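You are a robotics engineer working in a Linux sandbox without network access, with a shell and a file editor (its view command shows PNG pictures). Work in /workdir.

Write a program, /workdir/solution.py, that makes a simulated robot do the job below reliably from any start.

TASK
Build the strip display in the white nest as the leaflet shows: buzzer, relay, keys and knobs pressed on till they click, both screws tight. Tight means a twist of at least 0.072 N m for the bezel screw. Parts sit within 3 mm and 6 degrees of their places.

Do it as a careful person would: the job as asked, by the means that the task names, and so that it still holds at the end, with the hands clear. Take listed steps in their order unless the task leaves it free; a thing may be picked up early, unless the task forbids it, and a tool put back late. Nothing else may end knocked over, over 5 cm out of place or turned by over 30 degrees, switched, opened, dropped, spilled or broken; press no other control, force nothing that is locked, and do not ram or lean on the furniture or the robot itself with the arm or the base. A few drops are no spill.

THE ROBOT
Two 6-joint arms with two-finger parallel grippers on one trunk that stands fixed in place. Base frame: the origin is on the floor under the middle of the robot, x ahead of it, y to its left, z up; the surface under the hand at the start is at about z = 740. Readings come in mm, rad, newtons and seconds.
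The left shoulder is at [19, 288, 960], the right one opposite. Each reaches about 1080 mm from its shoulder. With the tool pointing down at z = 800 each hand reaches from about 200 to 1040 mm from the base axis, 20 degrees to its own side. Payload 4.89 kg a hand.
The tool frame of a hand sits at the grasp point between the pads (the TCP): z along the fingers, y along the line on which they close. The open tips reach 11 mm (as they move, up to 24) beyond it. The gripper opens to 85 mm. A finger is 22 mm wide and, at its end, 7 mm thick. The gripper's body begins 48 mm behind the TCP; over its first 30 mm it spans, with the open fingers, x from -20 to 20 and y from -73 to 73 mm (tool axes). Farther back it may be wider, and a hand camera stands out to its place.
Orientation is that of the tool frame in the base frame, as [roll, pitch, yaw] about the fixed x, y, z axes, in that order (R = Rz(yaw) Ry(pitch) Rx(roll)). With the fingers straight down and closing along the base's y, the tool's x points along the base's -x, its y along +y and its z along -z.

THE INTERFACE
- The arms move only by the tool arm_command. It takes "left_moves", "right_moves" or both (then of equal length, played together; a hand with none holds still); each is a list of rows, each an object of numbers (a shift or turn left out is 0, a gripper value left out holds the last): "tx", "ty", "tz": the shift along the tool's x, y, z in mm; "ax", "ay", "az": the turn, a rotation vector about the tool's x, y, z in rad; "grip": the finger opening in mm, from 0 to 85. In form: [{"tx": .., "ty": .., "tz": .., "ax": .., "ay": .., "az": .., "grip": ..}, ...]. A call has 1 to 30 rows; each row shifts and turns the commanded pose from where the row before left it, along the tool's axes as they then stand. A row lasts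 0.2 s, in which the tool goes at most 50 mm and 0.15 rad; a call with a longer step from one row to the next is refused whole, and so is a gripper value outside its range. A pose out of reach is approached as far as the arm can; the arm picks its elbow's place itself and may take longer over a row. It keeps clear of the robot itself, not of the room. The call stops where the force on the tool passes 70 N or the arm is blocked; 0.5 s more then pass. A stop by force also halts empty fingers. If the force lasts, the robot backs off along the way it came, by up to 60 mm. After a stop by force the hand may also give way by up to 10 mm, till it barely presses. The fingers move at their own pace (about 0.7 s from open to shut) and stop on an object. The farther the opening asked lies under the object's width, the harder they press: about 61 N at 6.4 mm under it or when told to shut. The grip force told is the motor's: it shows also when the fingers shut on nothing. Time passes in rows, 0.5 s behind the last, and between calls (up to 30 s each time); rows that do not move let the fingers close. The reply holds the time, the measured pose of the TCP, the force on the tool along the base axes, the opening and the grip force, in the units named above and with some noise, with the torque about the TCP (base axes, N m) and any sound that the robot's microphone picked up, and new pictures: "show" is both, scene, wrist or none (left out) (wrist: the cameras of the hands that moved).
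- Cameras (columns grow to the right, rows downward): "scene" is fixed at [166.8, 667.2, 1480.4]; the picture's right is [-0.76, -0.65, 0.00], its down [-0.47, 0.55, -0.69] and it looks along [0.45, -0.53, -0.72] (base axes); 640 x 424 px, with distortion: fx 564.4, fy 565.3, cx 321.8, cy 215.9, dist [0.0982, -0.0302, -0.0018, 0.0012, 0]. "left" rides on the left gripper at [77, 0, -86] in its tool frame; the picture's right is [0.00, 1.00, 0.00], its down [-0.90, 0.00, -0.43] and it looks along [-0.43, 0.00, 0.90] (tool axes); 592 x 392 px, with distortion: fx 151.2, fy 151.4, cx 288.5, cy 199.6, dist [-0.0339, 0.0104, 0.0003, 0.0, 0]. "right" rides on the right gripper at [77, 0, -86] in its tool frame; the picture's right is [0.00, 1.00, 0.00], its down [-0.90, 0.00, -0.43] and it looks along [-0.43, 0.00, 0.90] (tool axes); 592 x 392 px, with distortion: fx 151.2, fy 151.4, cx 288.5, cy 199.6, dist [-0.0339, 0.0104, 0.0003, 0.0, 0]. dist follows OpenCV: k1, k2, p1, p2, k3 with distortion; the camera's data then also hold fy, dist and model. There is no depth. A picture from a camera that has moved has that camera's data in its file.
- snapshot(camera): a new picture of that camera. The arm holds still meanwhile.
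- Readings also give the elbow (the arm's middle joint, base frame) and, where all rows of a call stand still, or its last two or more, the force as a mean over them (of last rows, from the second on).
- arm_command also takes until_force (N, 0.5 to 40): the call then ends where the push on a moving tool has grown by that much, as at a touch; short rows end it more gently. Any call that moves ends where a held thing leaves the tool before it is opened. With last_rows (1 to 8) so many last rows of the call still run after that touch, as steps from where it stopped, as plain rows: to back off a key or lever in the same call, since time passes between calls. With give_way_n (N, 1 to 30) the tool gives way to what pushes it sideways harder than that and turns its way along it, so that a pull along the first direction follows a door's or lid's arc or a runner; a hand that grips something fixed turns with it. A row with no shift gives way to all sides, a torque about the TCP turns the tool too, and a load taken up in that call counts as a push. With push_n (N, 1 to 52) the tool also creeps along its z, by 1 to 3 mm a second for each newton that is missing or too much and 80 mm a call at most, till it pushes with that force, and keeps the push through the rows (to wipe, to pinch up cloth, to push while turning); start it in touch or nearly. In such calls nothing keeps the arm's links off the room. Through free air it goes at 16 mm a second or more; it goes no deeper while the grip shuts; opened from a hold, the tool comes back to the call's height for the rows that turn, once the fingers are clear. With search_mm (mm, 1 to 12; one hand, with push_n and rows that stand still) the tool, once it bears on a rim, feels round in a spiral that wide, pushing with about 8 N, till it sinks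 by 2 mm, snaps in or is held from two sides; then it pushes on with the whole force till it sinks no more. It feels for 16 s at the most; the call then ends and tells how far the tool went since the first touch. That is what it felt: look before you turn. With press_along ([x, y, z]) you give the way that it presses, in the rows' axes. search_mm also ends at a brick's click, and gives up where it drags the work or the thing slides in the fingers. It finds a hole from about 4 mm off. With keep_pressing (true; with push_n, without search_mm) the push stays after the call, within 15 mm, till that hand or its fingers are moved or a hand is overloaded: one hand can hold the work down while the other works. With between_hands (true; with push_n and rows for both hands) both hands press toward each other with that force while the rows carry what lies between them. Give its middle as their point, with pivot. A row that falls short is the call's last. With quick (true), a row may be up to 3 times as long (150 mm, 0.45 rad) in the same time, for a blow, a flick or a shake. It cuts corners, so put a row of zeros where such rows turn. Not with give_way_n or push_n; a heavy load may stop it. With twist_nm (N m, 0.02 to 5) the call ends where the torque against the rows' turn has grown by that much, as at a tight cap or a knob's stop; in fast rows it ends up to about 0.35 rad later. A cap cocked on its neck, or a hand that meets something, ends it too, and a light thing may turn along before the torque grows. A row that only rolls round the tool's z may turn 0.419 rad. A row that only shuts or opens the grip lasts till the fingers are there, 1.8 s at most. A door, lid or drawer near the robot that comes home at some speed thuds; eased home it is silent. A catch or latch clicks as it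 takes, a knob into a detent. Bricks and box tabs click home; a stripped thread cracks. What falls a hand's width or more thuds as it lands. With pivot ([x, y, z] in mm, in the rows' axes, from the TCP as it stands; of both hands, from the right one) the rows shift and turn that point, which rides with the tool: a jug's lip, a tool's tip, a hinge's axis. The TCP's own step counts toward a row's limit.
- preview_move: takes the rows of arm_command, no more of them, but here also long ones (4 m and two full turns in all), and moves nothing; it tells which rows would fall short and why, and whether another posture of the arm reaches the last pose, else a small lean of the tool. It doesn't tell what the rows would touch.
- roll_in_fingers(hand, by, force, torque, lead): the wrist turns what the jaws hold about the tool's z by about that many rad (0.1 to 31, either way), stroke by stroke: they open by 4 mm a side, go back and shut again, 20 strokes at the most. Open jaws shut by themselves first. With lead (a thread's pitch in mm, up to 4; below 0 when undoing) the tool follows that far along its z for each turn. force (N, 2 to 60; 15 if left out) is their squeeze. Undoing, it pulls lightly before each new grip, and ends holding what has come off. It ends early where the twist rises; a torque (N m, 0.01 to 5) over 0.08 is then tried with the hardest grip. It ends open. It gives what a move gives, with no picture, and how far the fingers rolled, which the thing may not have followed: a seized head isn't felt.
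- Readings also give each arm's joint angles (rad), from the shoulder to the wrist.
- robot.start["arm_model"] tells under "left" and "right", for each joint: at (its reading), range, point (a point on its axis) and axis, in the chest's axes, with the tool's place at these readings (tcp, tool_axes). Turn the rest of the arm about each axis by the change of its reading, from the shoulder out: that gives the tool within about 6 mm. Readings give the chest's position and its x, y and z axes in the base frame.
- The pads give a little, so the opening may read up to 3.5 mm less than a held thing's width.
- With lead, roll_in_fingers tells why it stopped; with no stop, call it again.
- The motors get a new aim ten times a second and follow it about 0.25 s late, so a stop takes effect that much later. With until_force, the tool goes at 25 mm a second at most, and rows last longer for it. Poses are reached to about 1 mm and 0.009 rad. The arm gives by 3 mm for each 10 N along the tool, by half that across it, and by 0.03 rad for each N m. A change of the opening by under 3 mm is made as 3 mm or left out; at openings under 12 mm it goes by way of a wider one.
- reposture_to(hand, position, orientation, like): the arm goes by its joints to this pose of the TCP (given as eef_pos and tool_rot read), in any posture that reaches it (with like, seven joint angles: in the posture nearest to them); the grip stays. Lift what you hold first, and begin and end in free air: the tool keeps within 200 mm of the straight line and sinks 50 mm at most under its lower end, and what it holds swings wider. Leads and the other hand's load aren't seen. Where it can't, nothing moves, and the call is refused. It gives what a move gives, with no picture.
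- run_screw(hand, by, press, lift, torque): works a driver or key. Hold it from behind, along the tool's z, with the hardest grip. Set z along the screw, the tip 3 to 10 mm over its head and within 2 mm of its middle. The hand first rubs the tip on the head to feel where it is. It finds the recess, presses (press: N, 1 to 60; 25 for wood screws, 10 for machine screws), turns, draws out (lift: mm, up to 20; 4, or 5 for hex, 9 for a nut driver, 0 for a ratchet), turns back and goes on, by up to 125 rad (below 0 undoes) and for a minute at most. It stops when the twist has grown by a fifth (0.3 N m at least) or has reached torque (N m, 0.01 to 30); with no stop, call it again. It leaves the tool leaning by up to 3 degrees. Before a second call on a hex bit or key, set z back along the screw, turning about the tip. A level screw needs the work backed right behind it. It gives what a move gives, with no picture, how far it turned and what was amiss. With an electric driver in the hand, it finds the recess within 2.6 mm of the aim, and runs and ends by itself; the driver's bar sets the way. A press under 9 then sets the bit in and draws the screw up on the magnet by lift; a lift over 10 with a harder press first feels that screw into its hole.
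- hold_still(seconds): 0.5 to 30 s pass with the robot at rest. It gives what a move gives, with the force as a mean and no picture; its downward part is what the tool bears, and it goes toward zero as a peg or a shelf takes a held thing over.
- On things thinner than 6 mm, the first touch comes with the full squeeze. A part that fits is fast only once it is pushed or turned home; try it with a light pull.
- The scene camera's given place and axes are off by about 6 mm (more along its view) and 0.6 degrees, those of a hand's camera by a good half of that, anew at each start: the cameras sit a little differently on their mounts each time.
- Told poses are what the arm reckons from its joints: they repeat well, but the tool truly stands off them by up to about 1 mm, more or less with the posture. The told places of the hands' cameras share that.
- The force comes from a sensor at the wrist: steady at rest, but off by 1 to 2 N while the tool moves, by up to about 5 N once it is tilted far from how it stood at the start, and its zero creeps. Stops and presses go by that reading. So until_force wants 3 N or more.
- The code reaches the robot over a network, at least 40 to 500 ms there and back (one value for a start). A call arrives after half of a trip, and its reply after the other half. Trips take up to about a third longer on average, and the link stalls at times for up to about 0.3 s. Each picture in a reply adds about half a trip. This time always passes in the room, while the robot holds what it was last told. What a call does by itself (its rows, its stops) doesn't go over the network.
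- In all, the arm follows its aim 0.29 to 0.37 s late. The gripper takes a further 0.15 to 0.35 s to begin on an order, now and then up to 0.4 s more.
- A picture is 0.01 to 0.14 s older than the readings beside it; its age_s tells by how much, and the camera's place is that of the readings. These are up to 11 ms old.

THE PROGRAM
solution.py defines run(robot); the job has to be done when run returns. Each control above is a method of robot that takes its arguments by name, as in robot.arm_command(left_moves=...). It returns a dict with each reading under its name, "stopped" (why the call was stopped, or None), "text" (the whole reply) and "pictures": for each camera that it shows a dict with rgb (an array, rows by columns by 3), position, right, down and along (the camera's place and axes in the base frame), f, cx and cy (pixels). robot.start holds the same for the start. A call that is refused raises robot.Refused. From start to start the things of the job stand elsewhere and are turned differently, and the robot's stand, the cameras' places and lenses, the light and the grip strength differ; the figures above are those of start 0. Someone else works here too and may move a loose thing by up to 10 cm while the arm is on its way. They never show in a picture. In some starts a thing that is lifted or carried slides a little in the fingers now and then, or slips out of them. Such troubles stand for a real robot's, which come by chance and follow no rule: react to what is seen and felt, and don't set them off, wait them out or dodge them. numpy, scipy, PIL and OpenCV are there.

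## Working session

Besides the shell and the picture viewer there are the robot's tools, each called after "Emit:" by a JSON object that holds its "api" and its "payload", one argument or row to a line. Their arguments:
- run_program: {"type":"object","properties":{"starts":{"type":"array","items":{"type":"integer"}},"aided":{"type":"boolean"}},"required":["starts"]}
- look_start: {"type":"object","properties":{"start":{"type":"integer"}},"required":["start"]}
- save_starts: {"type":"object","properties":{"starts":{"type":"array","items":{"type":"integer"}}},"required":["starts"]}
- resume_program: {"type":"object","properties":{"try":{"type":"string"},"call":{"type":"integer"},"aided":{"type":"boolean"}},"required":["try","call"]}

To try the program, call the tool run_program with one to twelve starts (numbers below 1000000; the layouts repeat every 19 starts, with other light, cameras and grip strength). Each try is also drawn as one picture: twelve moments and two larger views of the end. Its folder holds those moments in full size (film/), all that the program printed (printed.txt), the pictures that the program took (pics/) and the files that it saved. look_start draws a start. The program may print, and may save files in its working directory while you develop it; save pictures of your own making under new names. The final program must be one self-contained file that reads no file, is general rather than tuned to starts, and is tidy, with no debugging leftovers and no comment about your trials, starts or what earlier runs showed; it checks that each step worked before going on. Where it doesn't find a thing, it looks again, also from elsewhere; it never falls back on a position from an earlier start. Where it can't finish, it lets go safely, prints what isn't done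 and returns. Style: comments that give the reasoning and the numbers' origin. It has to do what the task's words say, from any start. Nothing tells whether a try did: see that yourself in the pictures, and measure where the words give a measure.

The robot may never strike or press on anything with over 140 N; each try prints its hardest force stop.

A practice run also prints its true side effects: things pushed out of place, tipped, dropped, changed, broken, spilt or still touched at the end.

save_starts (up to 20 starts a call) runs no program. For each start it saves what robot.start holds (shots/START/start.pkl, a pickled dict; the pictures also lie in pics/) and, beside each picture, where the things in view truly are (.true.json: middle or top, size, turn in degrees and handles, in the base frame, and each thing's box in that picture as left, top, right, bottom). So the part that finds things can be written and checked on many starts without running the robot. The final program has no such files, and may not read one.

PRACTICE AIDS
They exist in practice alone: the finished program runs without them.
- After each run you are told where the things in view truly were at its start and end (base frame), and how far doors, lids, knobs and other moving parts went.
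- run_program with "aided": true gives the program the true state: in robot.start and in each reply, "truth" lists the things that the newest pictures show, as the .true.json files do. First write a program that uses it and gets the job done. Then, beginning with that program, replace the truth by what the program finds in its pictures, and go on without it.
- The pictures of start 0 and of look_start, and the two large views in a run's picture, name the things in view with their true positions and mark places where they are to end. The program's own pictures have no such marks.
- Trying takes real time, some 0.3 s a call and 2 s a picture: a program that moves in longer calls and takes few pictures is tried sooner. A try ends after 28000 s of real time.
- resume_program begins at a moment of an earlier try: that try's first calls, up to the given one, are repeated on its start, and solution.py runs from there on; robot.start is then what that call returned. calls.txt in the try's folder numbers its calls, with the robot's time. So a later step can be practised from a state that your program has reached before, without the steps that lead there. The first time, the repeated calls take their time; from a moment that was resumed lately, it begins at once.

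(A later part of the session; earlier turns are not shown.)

Emit:
{"api": "resume_program", "payload": {
  "try": "036_start50",
  "call": 53
}}

```text
start 50: the program ran to its end; ended at 262 s after 33 calls; force stops 0; side effects: none; picture: runs/037_start50/film.png
truly, at the start (base frame, mm): rear housing middle [652.0, 279.0, 755.0], turned -78.0 degrees; circuit board middle [550.0, 227.0, 757.0], turned -82.0 degrees; orange spacer middle [660.0, 77.0, 745.0], turned -3.0 degrees; orange spacer middle [471.0, -387.0, 745.0], turned -109.0 degrees; orange spacer middle [504.0, -177.0, 745.0], turned -163.0 degrees; orange spacer middle [505.0, -258.0, 745.0], turned 100.0 degrees; screen module middle [559.0, -270.0, 744.0], turned -81.0 degrees; front bezel middle [441.0, 319.0, 752.0], turned 91.0 degrees; round buzzer middle [686.0, 7.0, 745.0], turned -42.0 degrees; yellow relay middle [401.0, -156.0, 745.0], turned 52.0 degrees; red key cap middle [416.0, -212.0, 745.0], turned 27.0 degrees; blue key cap middle [477.0, -62.0, 745.0], turned 34.0 degrees; white key cap middle [653.0, -148.0, 745.0], turned 63.0 degrees; bezel screw middle [455.0, 116.0, 743.0], turned -98.0 degrees; bezel screw middle [629.0, -314.0, 743.0], turned -16.0 degrees; silver knob middle [497.0, 14.0, 747.0], turned -73.0 degrees
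truly, at the end (base frame, mm): rear housing middle [585.0, -44.0, 767.0], turned -90.0 degrees; circuit board middle [585.0, -49.0, 778.0], turned -90.0 degrees; orange spacer middle [660.0, 77.0, 745.0], turned -3.0 degrees; orange spacer middle [471.0, -387.0, 745.0], turned -109.0 degrees; orange spacer middle [504.0, -177.0, 745.0], turned -163.0 degrees; orange spacer middle [505.0, -258.0, 745.0], turned 100.0 degrees; screen module middle [559.0, -270.0, 744.0], turned -81.0 degrees; front bezel middle [441.0, 319.0, 752.0], turned 91.0 degrees; round buzzer middle [585.0, 3.0, 768.0], turned 19.0 degrees; yellow relay middle [401.0, -156.0, 745.0], turned 52.0 degrees; red key cap middle [416.0, -212.0, 745.0], turned 27.0 degrees; blue key cap middle [477.0, -62.0, 745.0], turned 34.0 degrees; white key cap middle [653.0, -148.0, 745.0], turned 63.0 degrees; bezel screw middle [455.0, 116.0, 743.0], turned -98.0 degrees; bezel screw middle [629.0, -314.0, 743.0], turned -16.0 degrees; silver knob middle [497.0, 14.0, 747.0], turned -73.0 degrees
```

```bash
cd /workdir && ./mk2.sh && wc -l solution.py dev/s*.py && cat mk2.sh
```

```text
  2273 solution.py
   102 dev/s0_head.py
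   349 dev/s1_vision.py
   203 dev/s2_parts.py
   320 dev/s3_find.py
   187 dev/s4_arm.py
   148 dev/s5_room.py
   454 dev/s6_hands.py
   443 dev/s7_job.py
  4479 total
#!/bin/bash
# usage: ./mk2.sh [extra dev files]  -> solution.py with logging and tape;  FINAL=1 ./mk2.sh -> clean file
cd /workdir/dev
if [ -n "$FINAL" ]; then cat s[0-9]_*.py | grep -vE '^\s*log\(' > ../solution.py; exit; fi
cat s[0-9]_*.py > ../solution.py; printf '\n\n' >> ../solution.py; cat dbg.py "$@" >> ../solution.py
if [ -n "$R" ]; then A="'${R%:*}',${R#*:}"; else A="None"; fi
printf '\nlog=say\n_run=run\ndef run(robot): _run(Tape(robot,%s))\n' "$A" >> ../solution.py
```

Emit:
{"api": "run_program", "payload": {
  "starts": [77,78,80,81,82,83,85,86]
}}

```text
start 77: the program ran to its end; ended at 1197 s after 440 calls; force stops 0; side effects: none; picture: runs/038_start77/film.png
truly, at the start (base frame, mm): rear housing middle [796.0, 333.0, 755.0], turned -161.0 degrees; circuit board middle [546.0, 419.0, 757.0], turned -83.0 degrees; orange spacer middle [627.0, 247.0, 745.0], turned -172.0 degrees; orange spacer middle [458.0, 225.0, 745.0], turned -101.0 degrees; orange spacer middle [338.0, 369.0, 745.0], turned 95.0 degrees; orange spacer middle [480.0, 111.0, 745.0], turned -110.0 degrees; screen module middle [504.0, -218.0, 744.0], turned 100.0 degrees; front bezel middle [392.0, 279.0, 752.0], turned -90.0 degrees; round buzzer middle [411.0, -6.0, 745.0], turned 0.0 degrees; yellow relay middle [615.0, 34.0, 745.0], turned 133.0 degrees; red key cap middle [332.0, 445.0, 745.0], turned 73.0 degrees; blue key cap middle [416.0, -305.0, 745.0], turned 16.0 degrees; white key cap middle [454.0, 312.0, 745.0], turned -114.0 degrees; bezel screw middle [361.0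, 101.0, 743.0], turned 179.0 degrees; bezel screw middle [464.0, -122.0, 743.0], turned -26.0 degrees; silver knob middle [343.0, -32.0, 747.0], turned -14.0 degrees
truly, at the end (base frame, mm): screen module middle [535.0, 119.0, 778.0], turned 90.0 degrees; front bezel middle [535.0, 101.0, 773.0], turned -90.0 degrees; red key cap middle [547.0, 50.0, 777.0], turned -135.0 degrees; blue key cap middle [523.0, 50.0, 777.0], turned -74.0 degrees; white key cap middle [534.0, 33.0, 777.0], turned 95.0 degrees; silver knob middle [534.0, 8.0, 793.0], turned -30.0 degrees; silver knob middle [536.0, 192.0, 793.0], turned -88.0 degrees
#388 A screw is tight: the clutch has clicked, and 0.089 N m stayed on the bit.
#403 A screw is tight: the clutch has clicked, and 0.073 N m stayed on the bit.
#439 The strip display is built.

start 78: the program ran to its end; ended at 1422 s after 511 calls; force stops 0; side effects: none; picture: runs/038_start78/film.png
truly, at the start (base frame, mm): rear housing middle [724.0, 285.0, 755.0], turned -94.0 degrees; circuit board middle [592.0, 273.0, 757.0], turned 99.0 degrees; orange spacer middle [484.0, 187.0, 745.0], turned -122.0 degrees; orange spacer middle [730.0, -36.0, 745.0], turned 152.0 degrees; orange spacer middle [641.0, -186.0, 745.0], turned 71.0 degrees; orange spacer middle [751.0, 105.0, 745.0], turned -109.0 degrees; screen module middle [490.0, -80.0, 744.0], turned 98.0 degrees; front bezel middle [490.0, 341.0, 752.0], turned -90.0 degrees; round buzzer middle [460.0, 87.0, 745.0], turned 73.0 degrees; yellow relay middle [431.0, -24.0, 745.0], turned -33.0 degrees; red key cap middle [445.0, -296.0, 745.0], turned 0.0 degrees; blue key cap middle [521.0, -170.0, 745.0], turned -62.0 degrees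; white key cap middle [572.0, -1.0, 745.0], turned 164.0 degrees; bezel screw middle [528.0, -378.0, 743.0], turned -169.0 degrees; bezel screw middle [755.0, -66.0, 743.0], turned 47.0 degrees; silver knob middle [459.0, -175.0, 747.0], turned 23.0 degrees
truly, at the end (base frame, mm): rear housing middle [635.0, 6.0, 767.0], turned -90.0 degrees; screen module middle [635.0, 19.0, 778.0], turned 90.0 degrees; front bezel middle [635.0, -1.0, 773.0], turned -90.0 degrees; red key cap middle [646.0, -51.0, 777.0], turned 153.0 degrees; blue key cap middle [622.0, -51.0, 777.0], turned 102.0 degrees; white key cap middle [634.0, -68.0, 777.0], turned -16.0 degrees; bezel screw middle [635.0, -112.0, 779.0], turned 172.0 degrees; silver knob middle [634.0, -93.0, 793.0], turned -121.0 degrees; silver knob middle [635.0, 91.0, 793.0], turned 26.0 degrees
#53 Again, since the board has left the fingers.
#320 Again, since the screw isn't where it was.
#328 Again, since the fingers didn't shut on the screw.
#367 Again, since the fingers didn't shut on the screw.
#438 A screw is tight: the clutch has clicked, and 0.144 N m stayed on the bit.
#453 A screw is tight: the clutch has clicked, and 0.122 N m stayed on the bit.
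#490 Again, since the knob doesn't go onto its seat.
#510 The strip display is built.

start 80: the program ran to its end; ended at 1096 s after 409 calls; force stops 0; side effects: none; picture: runs/038_start80/film.png
truly, at the start (base frame, mm): rear housing middle [738.0, 308.0, 755.0], turned 97.0 degrees; circuit board middle [597.0, 230.0, 757.0], turned -86.0 degrees; orange spacer middle [748.0, 141.0, 745.0], turned -18.0 degrees; orange spacer middle [536.0, 85.0, 745.0], turned 159.0 degrees; orange spacer middle [743.0, -67.0, 745.0], turned -91.0 degrees; orange spacer middle [701.0, 112.0, 745.0], turned 39.0 degrees; screen module middle [482.0, -142.0, 744.0], turned -165.0 degrees; front bezel middle [509.0, 266.0, 752.0], turned -90.0 degrees; round buzzer middle [450.0, 215.0, 745.0], turned 145.0 degrees; yellow relay middle [531.0, 53.0, 745.0], turned -13.0 degrees; red key cap middle [558.0, -366.0, 745.0], turned -50.0 degrees; blue key cap middle [571.0, -163.0, 745.0], turned -31.0 degrees; white key cap middle [549.0, -35.0, 745.0], turned 132.0 degrees; bezel screw middle [569.0, -261.0, 743.0], turned 99.0 degrees; bezel screw middle [458.0, -251.0, 743.0], turned -55.0 degrees; silver knob middle [439.0, -38.0, 747.0], turned 22.0 degrees
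truly, at the end (base frame, mm): rear housing middle [635.0, -44.0, 767.0], turned -90.0 degrees; screen module middle [636.0, -31.0, 778.0], turned -90.0 degrees; front bezel middle [635.0, -49.0, 773.0], turned -90.0 degrees; red key cap middle [647.0, -100.0, 777.0], turned -165.0 degrees; blue key cap middle [623.0, -100.0, 777.0], turned 123.0 degrees; white key cap middle [635.0, -117.0, 777.0], turned -105.0 degrees; bezel screw middle [635.0, -162.0, 779.0], turned 144.0 degrees; silver knob middle [636.0, 42.0, 793.0], turned 6.0 degrees; silver knob middle [635.0, -142.0, 793.0], turned -173.0 degrees
truly, parts that move: way bar (green end pushed in: it drives in; red: o slides from -5 (shut) to 5 (open) mm: 5 at the start, 5 to 5 on the way, 5 at the end
#355 A screw is tight: the clutch has clicked, and 0.089 N m stayed on the bit.
#372 A screw is tight: the clutch has clicked, and 0.140 N m stayed on the bit.
#408 The strip display is built.

start 81: the program ran to its end; ended at 1257 s after 433 calls; force stops 0; side effects: none; picture: runs/038_start81/film.png
truly, at the start (base frame, mm): rear housing middle [699.0, 401.0, 755.0], turned 102.0 degrees; circuit board middle [583.0, 426.0, 757.0], turned -83.0 degrees; orange spacer middle [523.0, 192.0, 745.0], turned 117.0 degrees; orange spacer middle [434.0, 211.0, 745.0], turned 101.0 degrees; orange spacer middle [431.0, -8.0, 745.0], turned -141.0 degrees; orange spacer middle [508.0, -264.0, 745.0], turned 119.0 degrees; screen module middle [741.0, 40.0, 744.0], turned 106.0 degrees; front bezel middle [503.0, 439.0, 752.0], turned -90.0 degrees; round buzzer middle [454.0, 164.0, 745.0], turned 118.0 degrees; yellow relay middle [518.0, 274.0, 745.0], turned 35.0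 degrees; red key cap middle [739.0, 230.0, 745.0], turned -52.0 degrees; blue key cap middle [494.0, 85.0, 745.0], turned 158.0 degrees; white key cap middle [470.0, -2.0, 745.0], turned 17.0 degrees; bezel screw middle [551.0, 150.0, 743.0], turned -69.0 degrees; bezel screw middle [407.0, 127.0, 743.0], turned -146.0 degrees; silver knob middle [538.0, 26.0, 747.0], turned 164.0 degrees
truly, at the end (base frame, mm): rear housing middle [635.0, 106.0, 767.0], turned -90.0 degrees; screen module middle [635.0, 119.0, 778.0], turned 90.0 degrees; front bezel middle [635.0, 101.0, 773.0], turned -90.0 degrees; red key cap middle [646.0, 51.0, 777.0], turned 104.0 degrees; blue key cap middle [622.0, 51.0, 777.0], turned -14.0 degrees; white key cap middle [634.0, 34.0, 777.0], turned 125.0 degrees; bezel screw middle [635.0, 212.0, 779.0], turned 63.0 degrees; silver knob middle [636.0, 193.0, 793.0], turned 179.0 degrees; silver knob middle [634.0, 9.0, 793.0], turned -96.0 degrees
#196 Again, since the white key has left the fingers.
#365 A screw is tight: the clutch has clicked, and 0.114 N m stayed on the bit.
#395 A screw is tight: the clutch has clicked, and 0.125 N m stayed on the bit.
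#432 The strip display is built.

start 82: the program ran to its end; ended at 1101 s after 419 calls; force stops 0; side effects: none; picture: runs/038_start82/film.png
truly, at the start (base frame, mm): rear housing middle [594.0, 161.0, 755.0], turned -92.0 degrees; circuit board middle [492.0, 186.0, 757.0], turned -106.0 degrees; orange spacer middle [408.0, -5.0, 745.0], turned -1.0 degrees; orange spacer middle [397.0, -154.0, 745.0], turned -140.0 degrees; orange spacer middle [546.0, -269.0, 745.0], turned 98.0 degrees; orange spacer middle [593.0, -85.0, 745.0], turned -80.0 degrees; screen module middle [483.0, -409.0, 744.0], turned 3.0 degrees; front bezel middle [343.0, 198.0, 752.0], turned 101.0 degrees; round buzzer middle [382.0, -227.0, 745.0], turned 59.0 degrees; yellow relay middle [578.0, -188.0, 745.0], turned -19.0 degrees; red key cap middle [629.0, -265.0, 745.0], turned -5.0 degrees; blue key cap middle [631.0, -202.0, 745.0], turned 177.0 degrees; white key cap middle [359.0, -49.0, 745.0], turned -106.0 degrees; bezel screw middle [561.0, -44.0, 743.0], turned 166.0 degrees; bezel screw middle [344.0, -187.0, 743.0], turned 142.0 degrees; silver knob middle [296.0, -45.0, 747.0], turned 64.0 degrees
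truly, at the end (base frame, mm): rear housing middle [485.0, -93.0, 767.0], turned -90.0 degrees; circuit board middle [485.0, -100.0, 778.0], turned -90.0 degrees; screen module middle [485.0, -80.0, 778.0], turned -90.0 degrees; front bezel middle [485.0, -99.0, 773.0], turned -90.0 degrees; red key cap middle [497.0, -150.0, 777.0], turned 146.0 degrees; blue key cap middle [473.0, -150.0, 777.0], turned 74.0 degrees; white key cap middle [485.0, -167.0, 777.0], turned 132.0 degrees; bezel screw middle [485.0, 13.0, 779.0], turned -50.0 degrees; bezel screw middle [485.0, -211.0, 779.0], turned 120.0 degrees; silver knob middle [485.0, -192.0, 793.0], turned 80.0 degrees; silver knob middle [485.0, -8.0, 793.0], turned 70.0 degrees; cross screwdriver middle [622.0, -454.0, 841.0], turned -105.0 degrees
#367 A screw is tight: the clutch has clicked, and 0.113 N m stayed on the bit.
#382 A screw is tight: the clutch has clicked, and 0.103 N m stayed on the bit.
#418 The strip display is built.

start 83: the program ran to its end; ended at 1059 s after 422 calls; force stops 0; side effects: none; picture: runs/038_start83/film.png
truly, at the start (base frame, mm): rear housing middle [639.0, 82.0, 755.0], turned -91.0 degrees; circuit board middle [538.0, 257.0, 757.0], turned -88.0 degrees; orange spacer middle [363.0, 89.0, 745.0], turned 60.0 degrees; orange spacer middle [403.0, -46.0, 745.0], turned 171.0 degrees; orange spacer middle [434.0, -187.0, 745.0], turned -31.0 degrees; orange spacer middle [470.0, 83.0, 745.0], turned -8.0 degrees; screen module middle [555.0, -280.0, 744.0], turned 174.0 degrees; front bezel middle [383.0, 280.0, 752.0], turned -98.0 degrees; round buzzer middle [653.0, 342.0, 745.0], turned 1.0 degrees; yellow relay middle [411.0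, 71.0, 745.0], turned -10.0 degrees; red key cap middle [370.0, -108.0, 745.0], turned 68.0 degrees; blue key cap middle [463.0, 123.0, 745.0], turned -101.0 degrees; white key cap middle [395.0, -166.0, 745.0], turned -46.0 degrees; bezel screw middle [456.0, -93.0, 743.0], turned -146.0 degrees; bezel screw middle [474.0, -251.0, 743.0], turned -5.0 degrees; silver knob middle [353.0, -39.0, 747.0], turned 17.0 degrees
truly, at the end (base frame, mm): rear housing middle [535.0, -44.0, 767.0], turned -90.0 degrees; circuit board middle [535.0, -50.0, 778.0], turned -90.0 degrees; orange spacer middle [550.0, 20.0, 768.0], turned 170.0 degrees; orange spacer middle [520.0, -82.0, 768.0], turned -31.0 degrees; screen module middle [535.0, -30.0, 778.0], turned 90.0 degrees; front bezel middle [535.0, -49.0, 773.0], turned -90.0 degrees; yellow relay middle [535.0, -23.0, 768.0], turned 90.0 degrees; red key cap middle [546.0, -100.0, 777.0], turned -135.0 degrees; blue key cap middle [522.0, -100.0, 777.0], turned 119.0 degrees; white key cap middle [534.0, -117.0, 777.0], turned 119.0 degrees; bezel screw middle [535.0, 62.0, 779.0], turned -51.0 degrees; bezel screw middle [535.0, -162.0, 779.0], turned 122.0 degrees; silver knob middle [535.0, 42.0, 793.0], turned -28.0 degrees; silver knob middle [534.0, -142.0, 793.0], turned 174.0 degrees
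#357 A screw is tight: the clutch has clicked, and 0.121 N m stayed on the bit.
#385 A screw is tight: the clutch has clicked, and 0.094 N m stayed on the bit.
#421 The strip display is built.

start 85: the program ran to its end; ended at 909 s after 349 calls; force stops 0; side effects: none; picture: runs/038_start85/film.png
truly, at the start (base frame, mm): rear housing middle [706.0, 244.0, 755.0], turned -81.0 degrees; circuit board middle [586.0, 293.0, 757.0], turned -87.0 degrees; orange spacer middle [721.0, 10.0, 745.0], turned 118.0 degrees; orange spacer middle [429.0, 198.0, 745.0], turned 12.0 degrees; orange spacer middle [521.0, -65.0, 745.0], turned 80.0 degrees; orange spacer middle [437.0, -41.0, 745.0], turned 80.0 degrees; screen module middle [615.0, -489.0, 744.0], turned -139.0 degrees; front bezel middle [501.0, 152.0, 752.0], turned -84.0 degrees; round buzzer middle [518.0, -24.0, 745.0], turned 99.0 degrees; yellow relay middle [434.0, 5.0, 745.0], turned -76.0 degrees; red key cap middle [645.0, -346.0, 745.0], turned -141.0 degrees; blue key cap middle [482.0, -233.0, 745.0], turned 107.0 degrees; white key cap middle [525.0, -266.0, 745.0], turned -133.0 degrees; bezel screw middle [492.0, -108.0, 743.0], turned -128.0 degrees; bezel screw middle [659.0, -300.0, 743.0], turned 29.0 degrees; silver knob middle [447.0, -154.0, 747.0], turned -103.0 degrees
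truly, at the end (base frame, mm): rear housing middle [635.0, -94.0, 767.0], turned -90.0 degrees; circuit board middle [635.0, -101.0, 778.0], turned -90.0 degrees; orange spacer middle [650.0, -31.0, 768.0], turned 134.0 degrees; orange spacer middle [650.0, -133.0, 768.0], turned 66.0 degrees; orange spacer middle [620.0, -30.0, 768.0], turned 126.0 degrees; orange spacer middle [620.0, -133.0, 768.0], turned -23.0 degrees; screen module middle [558.0, -160.0, 752.0], turned -86.0 degrees; front bezel middle [501.0, 152.0, 752.0], turned -84.0 degrees; round buzzer middle [635.0, -49.0, 768.0], turned 172.0 degrees; yellow relay middle [635.0, -74.0, 768.0], turned -90.0 degrees; red key cap middle [648.0, -151.0, 777.0], turned -174.0 degrees; blue key cap middle [624.0, -151.0, 777.0], turned 98.0 degrees; white key cap middle [636.0, -168.0, 777.0], turned 24.0 degrees; bezel screw middle [492.0, -108.0, 743.0], turned -128.0 degrees; bezel screw middle [659.0, -300.0, 743.0], turned 29.0 degrees; silver knob middle [447.0, -154.0, 747.0], turned -103.0 degrees
#56 Again, since the board has left the fingers.
#73 Again, since the board doesn't sit as it should.
#196 Again, since the blue key has left the fingers.
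#336 Again, since the screen has left the fingers.
#340 Again, since the screen can't be gripped where it is.
#341 Again, since the screen can't be gripped where it is.
#342 Again, since the screen can't be gripped where it is.
#343 Again, since the screen can't be gripped where it is.
#344 Again, since the screen can't be gripped where it is.
#345 Again, since the screen can't be gripped where it is.
#346 Again, since the screen can't be gripped where it is.
#347 Again, since the screen can't be gripped where it is.
#348 Again, since the screen can't be gripped where it is.
#348 Stopped, since it went wrong ten times. Not done: the screen at -19, 0 mm from the strip's middle, and the 6 steps after it.

start 86: the program ran to its end; ended at 1096 s after 439 calls; force stops 0; side effects: none; picture: runs/038_start86/film.png
truly, at the start (base frame, mm): rear housing middle [640.0, 418.0, 755.0], turned -101.0 degrees; circuit board middle [550.0, 320.0, 757.0], turned -88.0 degrees; orange spacer middle [686.0, -21.0, 745.0], turned 131.0 degrees; orange spacer middle [697.0, -58.0, 745.0], turned 151.0 degrees; orange spacer middle [371.0, 204.0, 745.0], turned -159.0 degrees; orange spacer middle [661.0, 27.0, 745.0], turned 175.0 degrees; screen module middle [503.0, -429.0, 744.0], turned -28.0 degrees; front bezel middle [447.0, 195.0, 752.0], turned -93.0 degrees; round buzzer middle [400.0, -38.0, 745.0], turned -66.0 degrees; yellow relay middle [479.0, 13.0, 745.0], turned -164.0 degrees; red key cap middle [492.0, -172.0, 745.0], turned 1.0 degrees; blue key cap middle [595.0, -392.0, 745.0], turned 136.0 degrees; white key cap middle [351.0, 135.0, 745.0], turned 66.0 degrees; bezel screw middle [547.0, -223.0, 743.0], turned 80.0 degrees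; bezel screw middle [515.0, -105.0, 743.0], turned -123.0 degrees; silver knob middle [451.0, -57.0, 747.0], turned -96.0 degrees
truly, at the end (base frame, mm): rear housing middle [585.0, 6.0, 767.0], turned -90.0 degrees; circuit board middle [585.0, 0.0, 778.0], turned -90.0 degrees; orange spacer middle [570.0, -32.0, 768.0], turned 136.0 degrees; orange spacer middle [570.0, 70.0, 768.0], turned -171.0 degrees; screen module middle [585.0, 19.0, 778.0], turned -90.0 degrees; front bezel middle [585.0, 0.0, 773.0], turned -90.0 degrees; blue key cap middle [573.0, -50.0, 777.0], turned 166.0 degrees; white key cap middle [585.0, -67.0, 777.0], turned 99.0 degrees; bezel screw middle [585.0, -112.0, 779.0], turned 163.0 degrees; bezel screw middle [585.0, 112.0, 779.0], turned -46.0 degrees; silver knob middle [586.0, 92.0, 793.0], turned -102.0 degrees; silver knob middle [585.0, -92.0, 793.0], turned -63.0 degrees
#382 A screw is tight: the clutch has clicked, and 0.103 N m stayed on the bit.
#397 A screw is tight: the clutch has clicked, and 0.109 N m stayed on the bit.
#438 The strip display is built.
```

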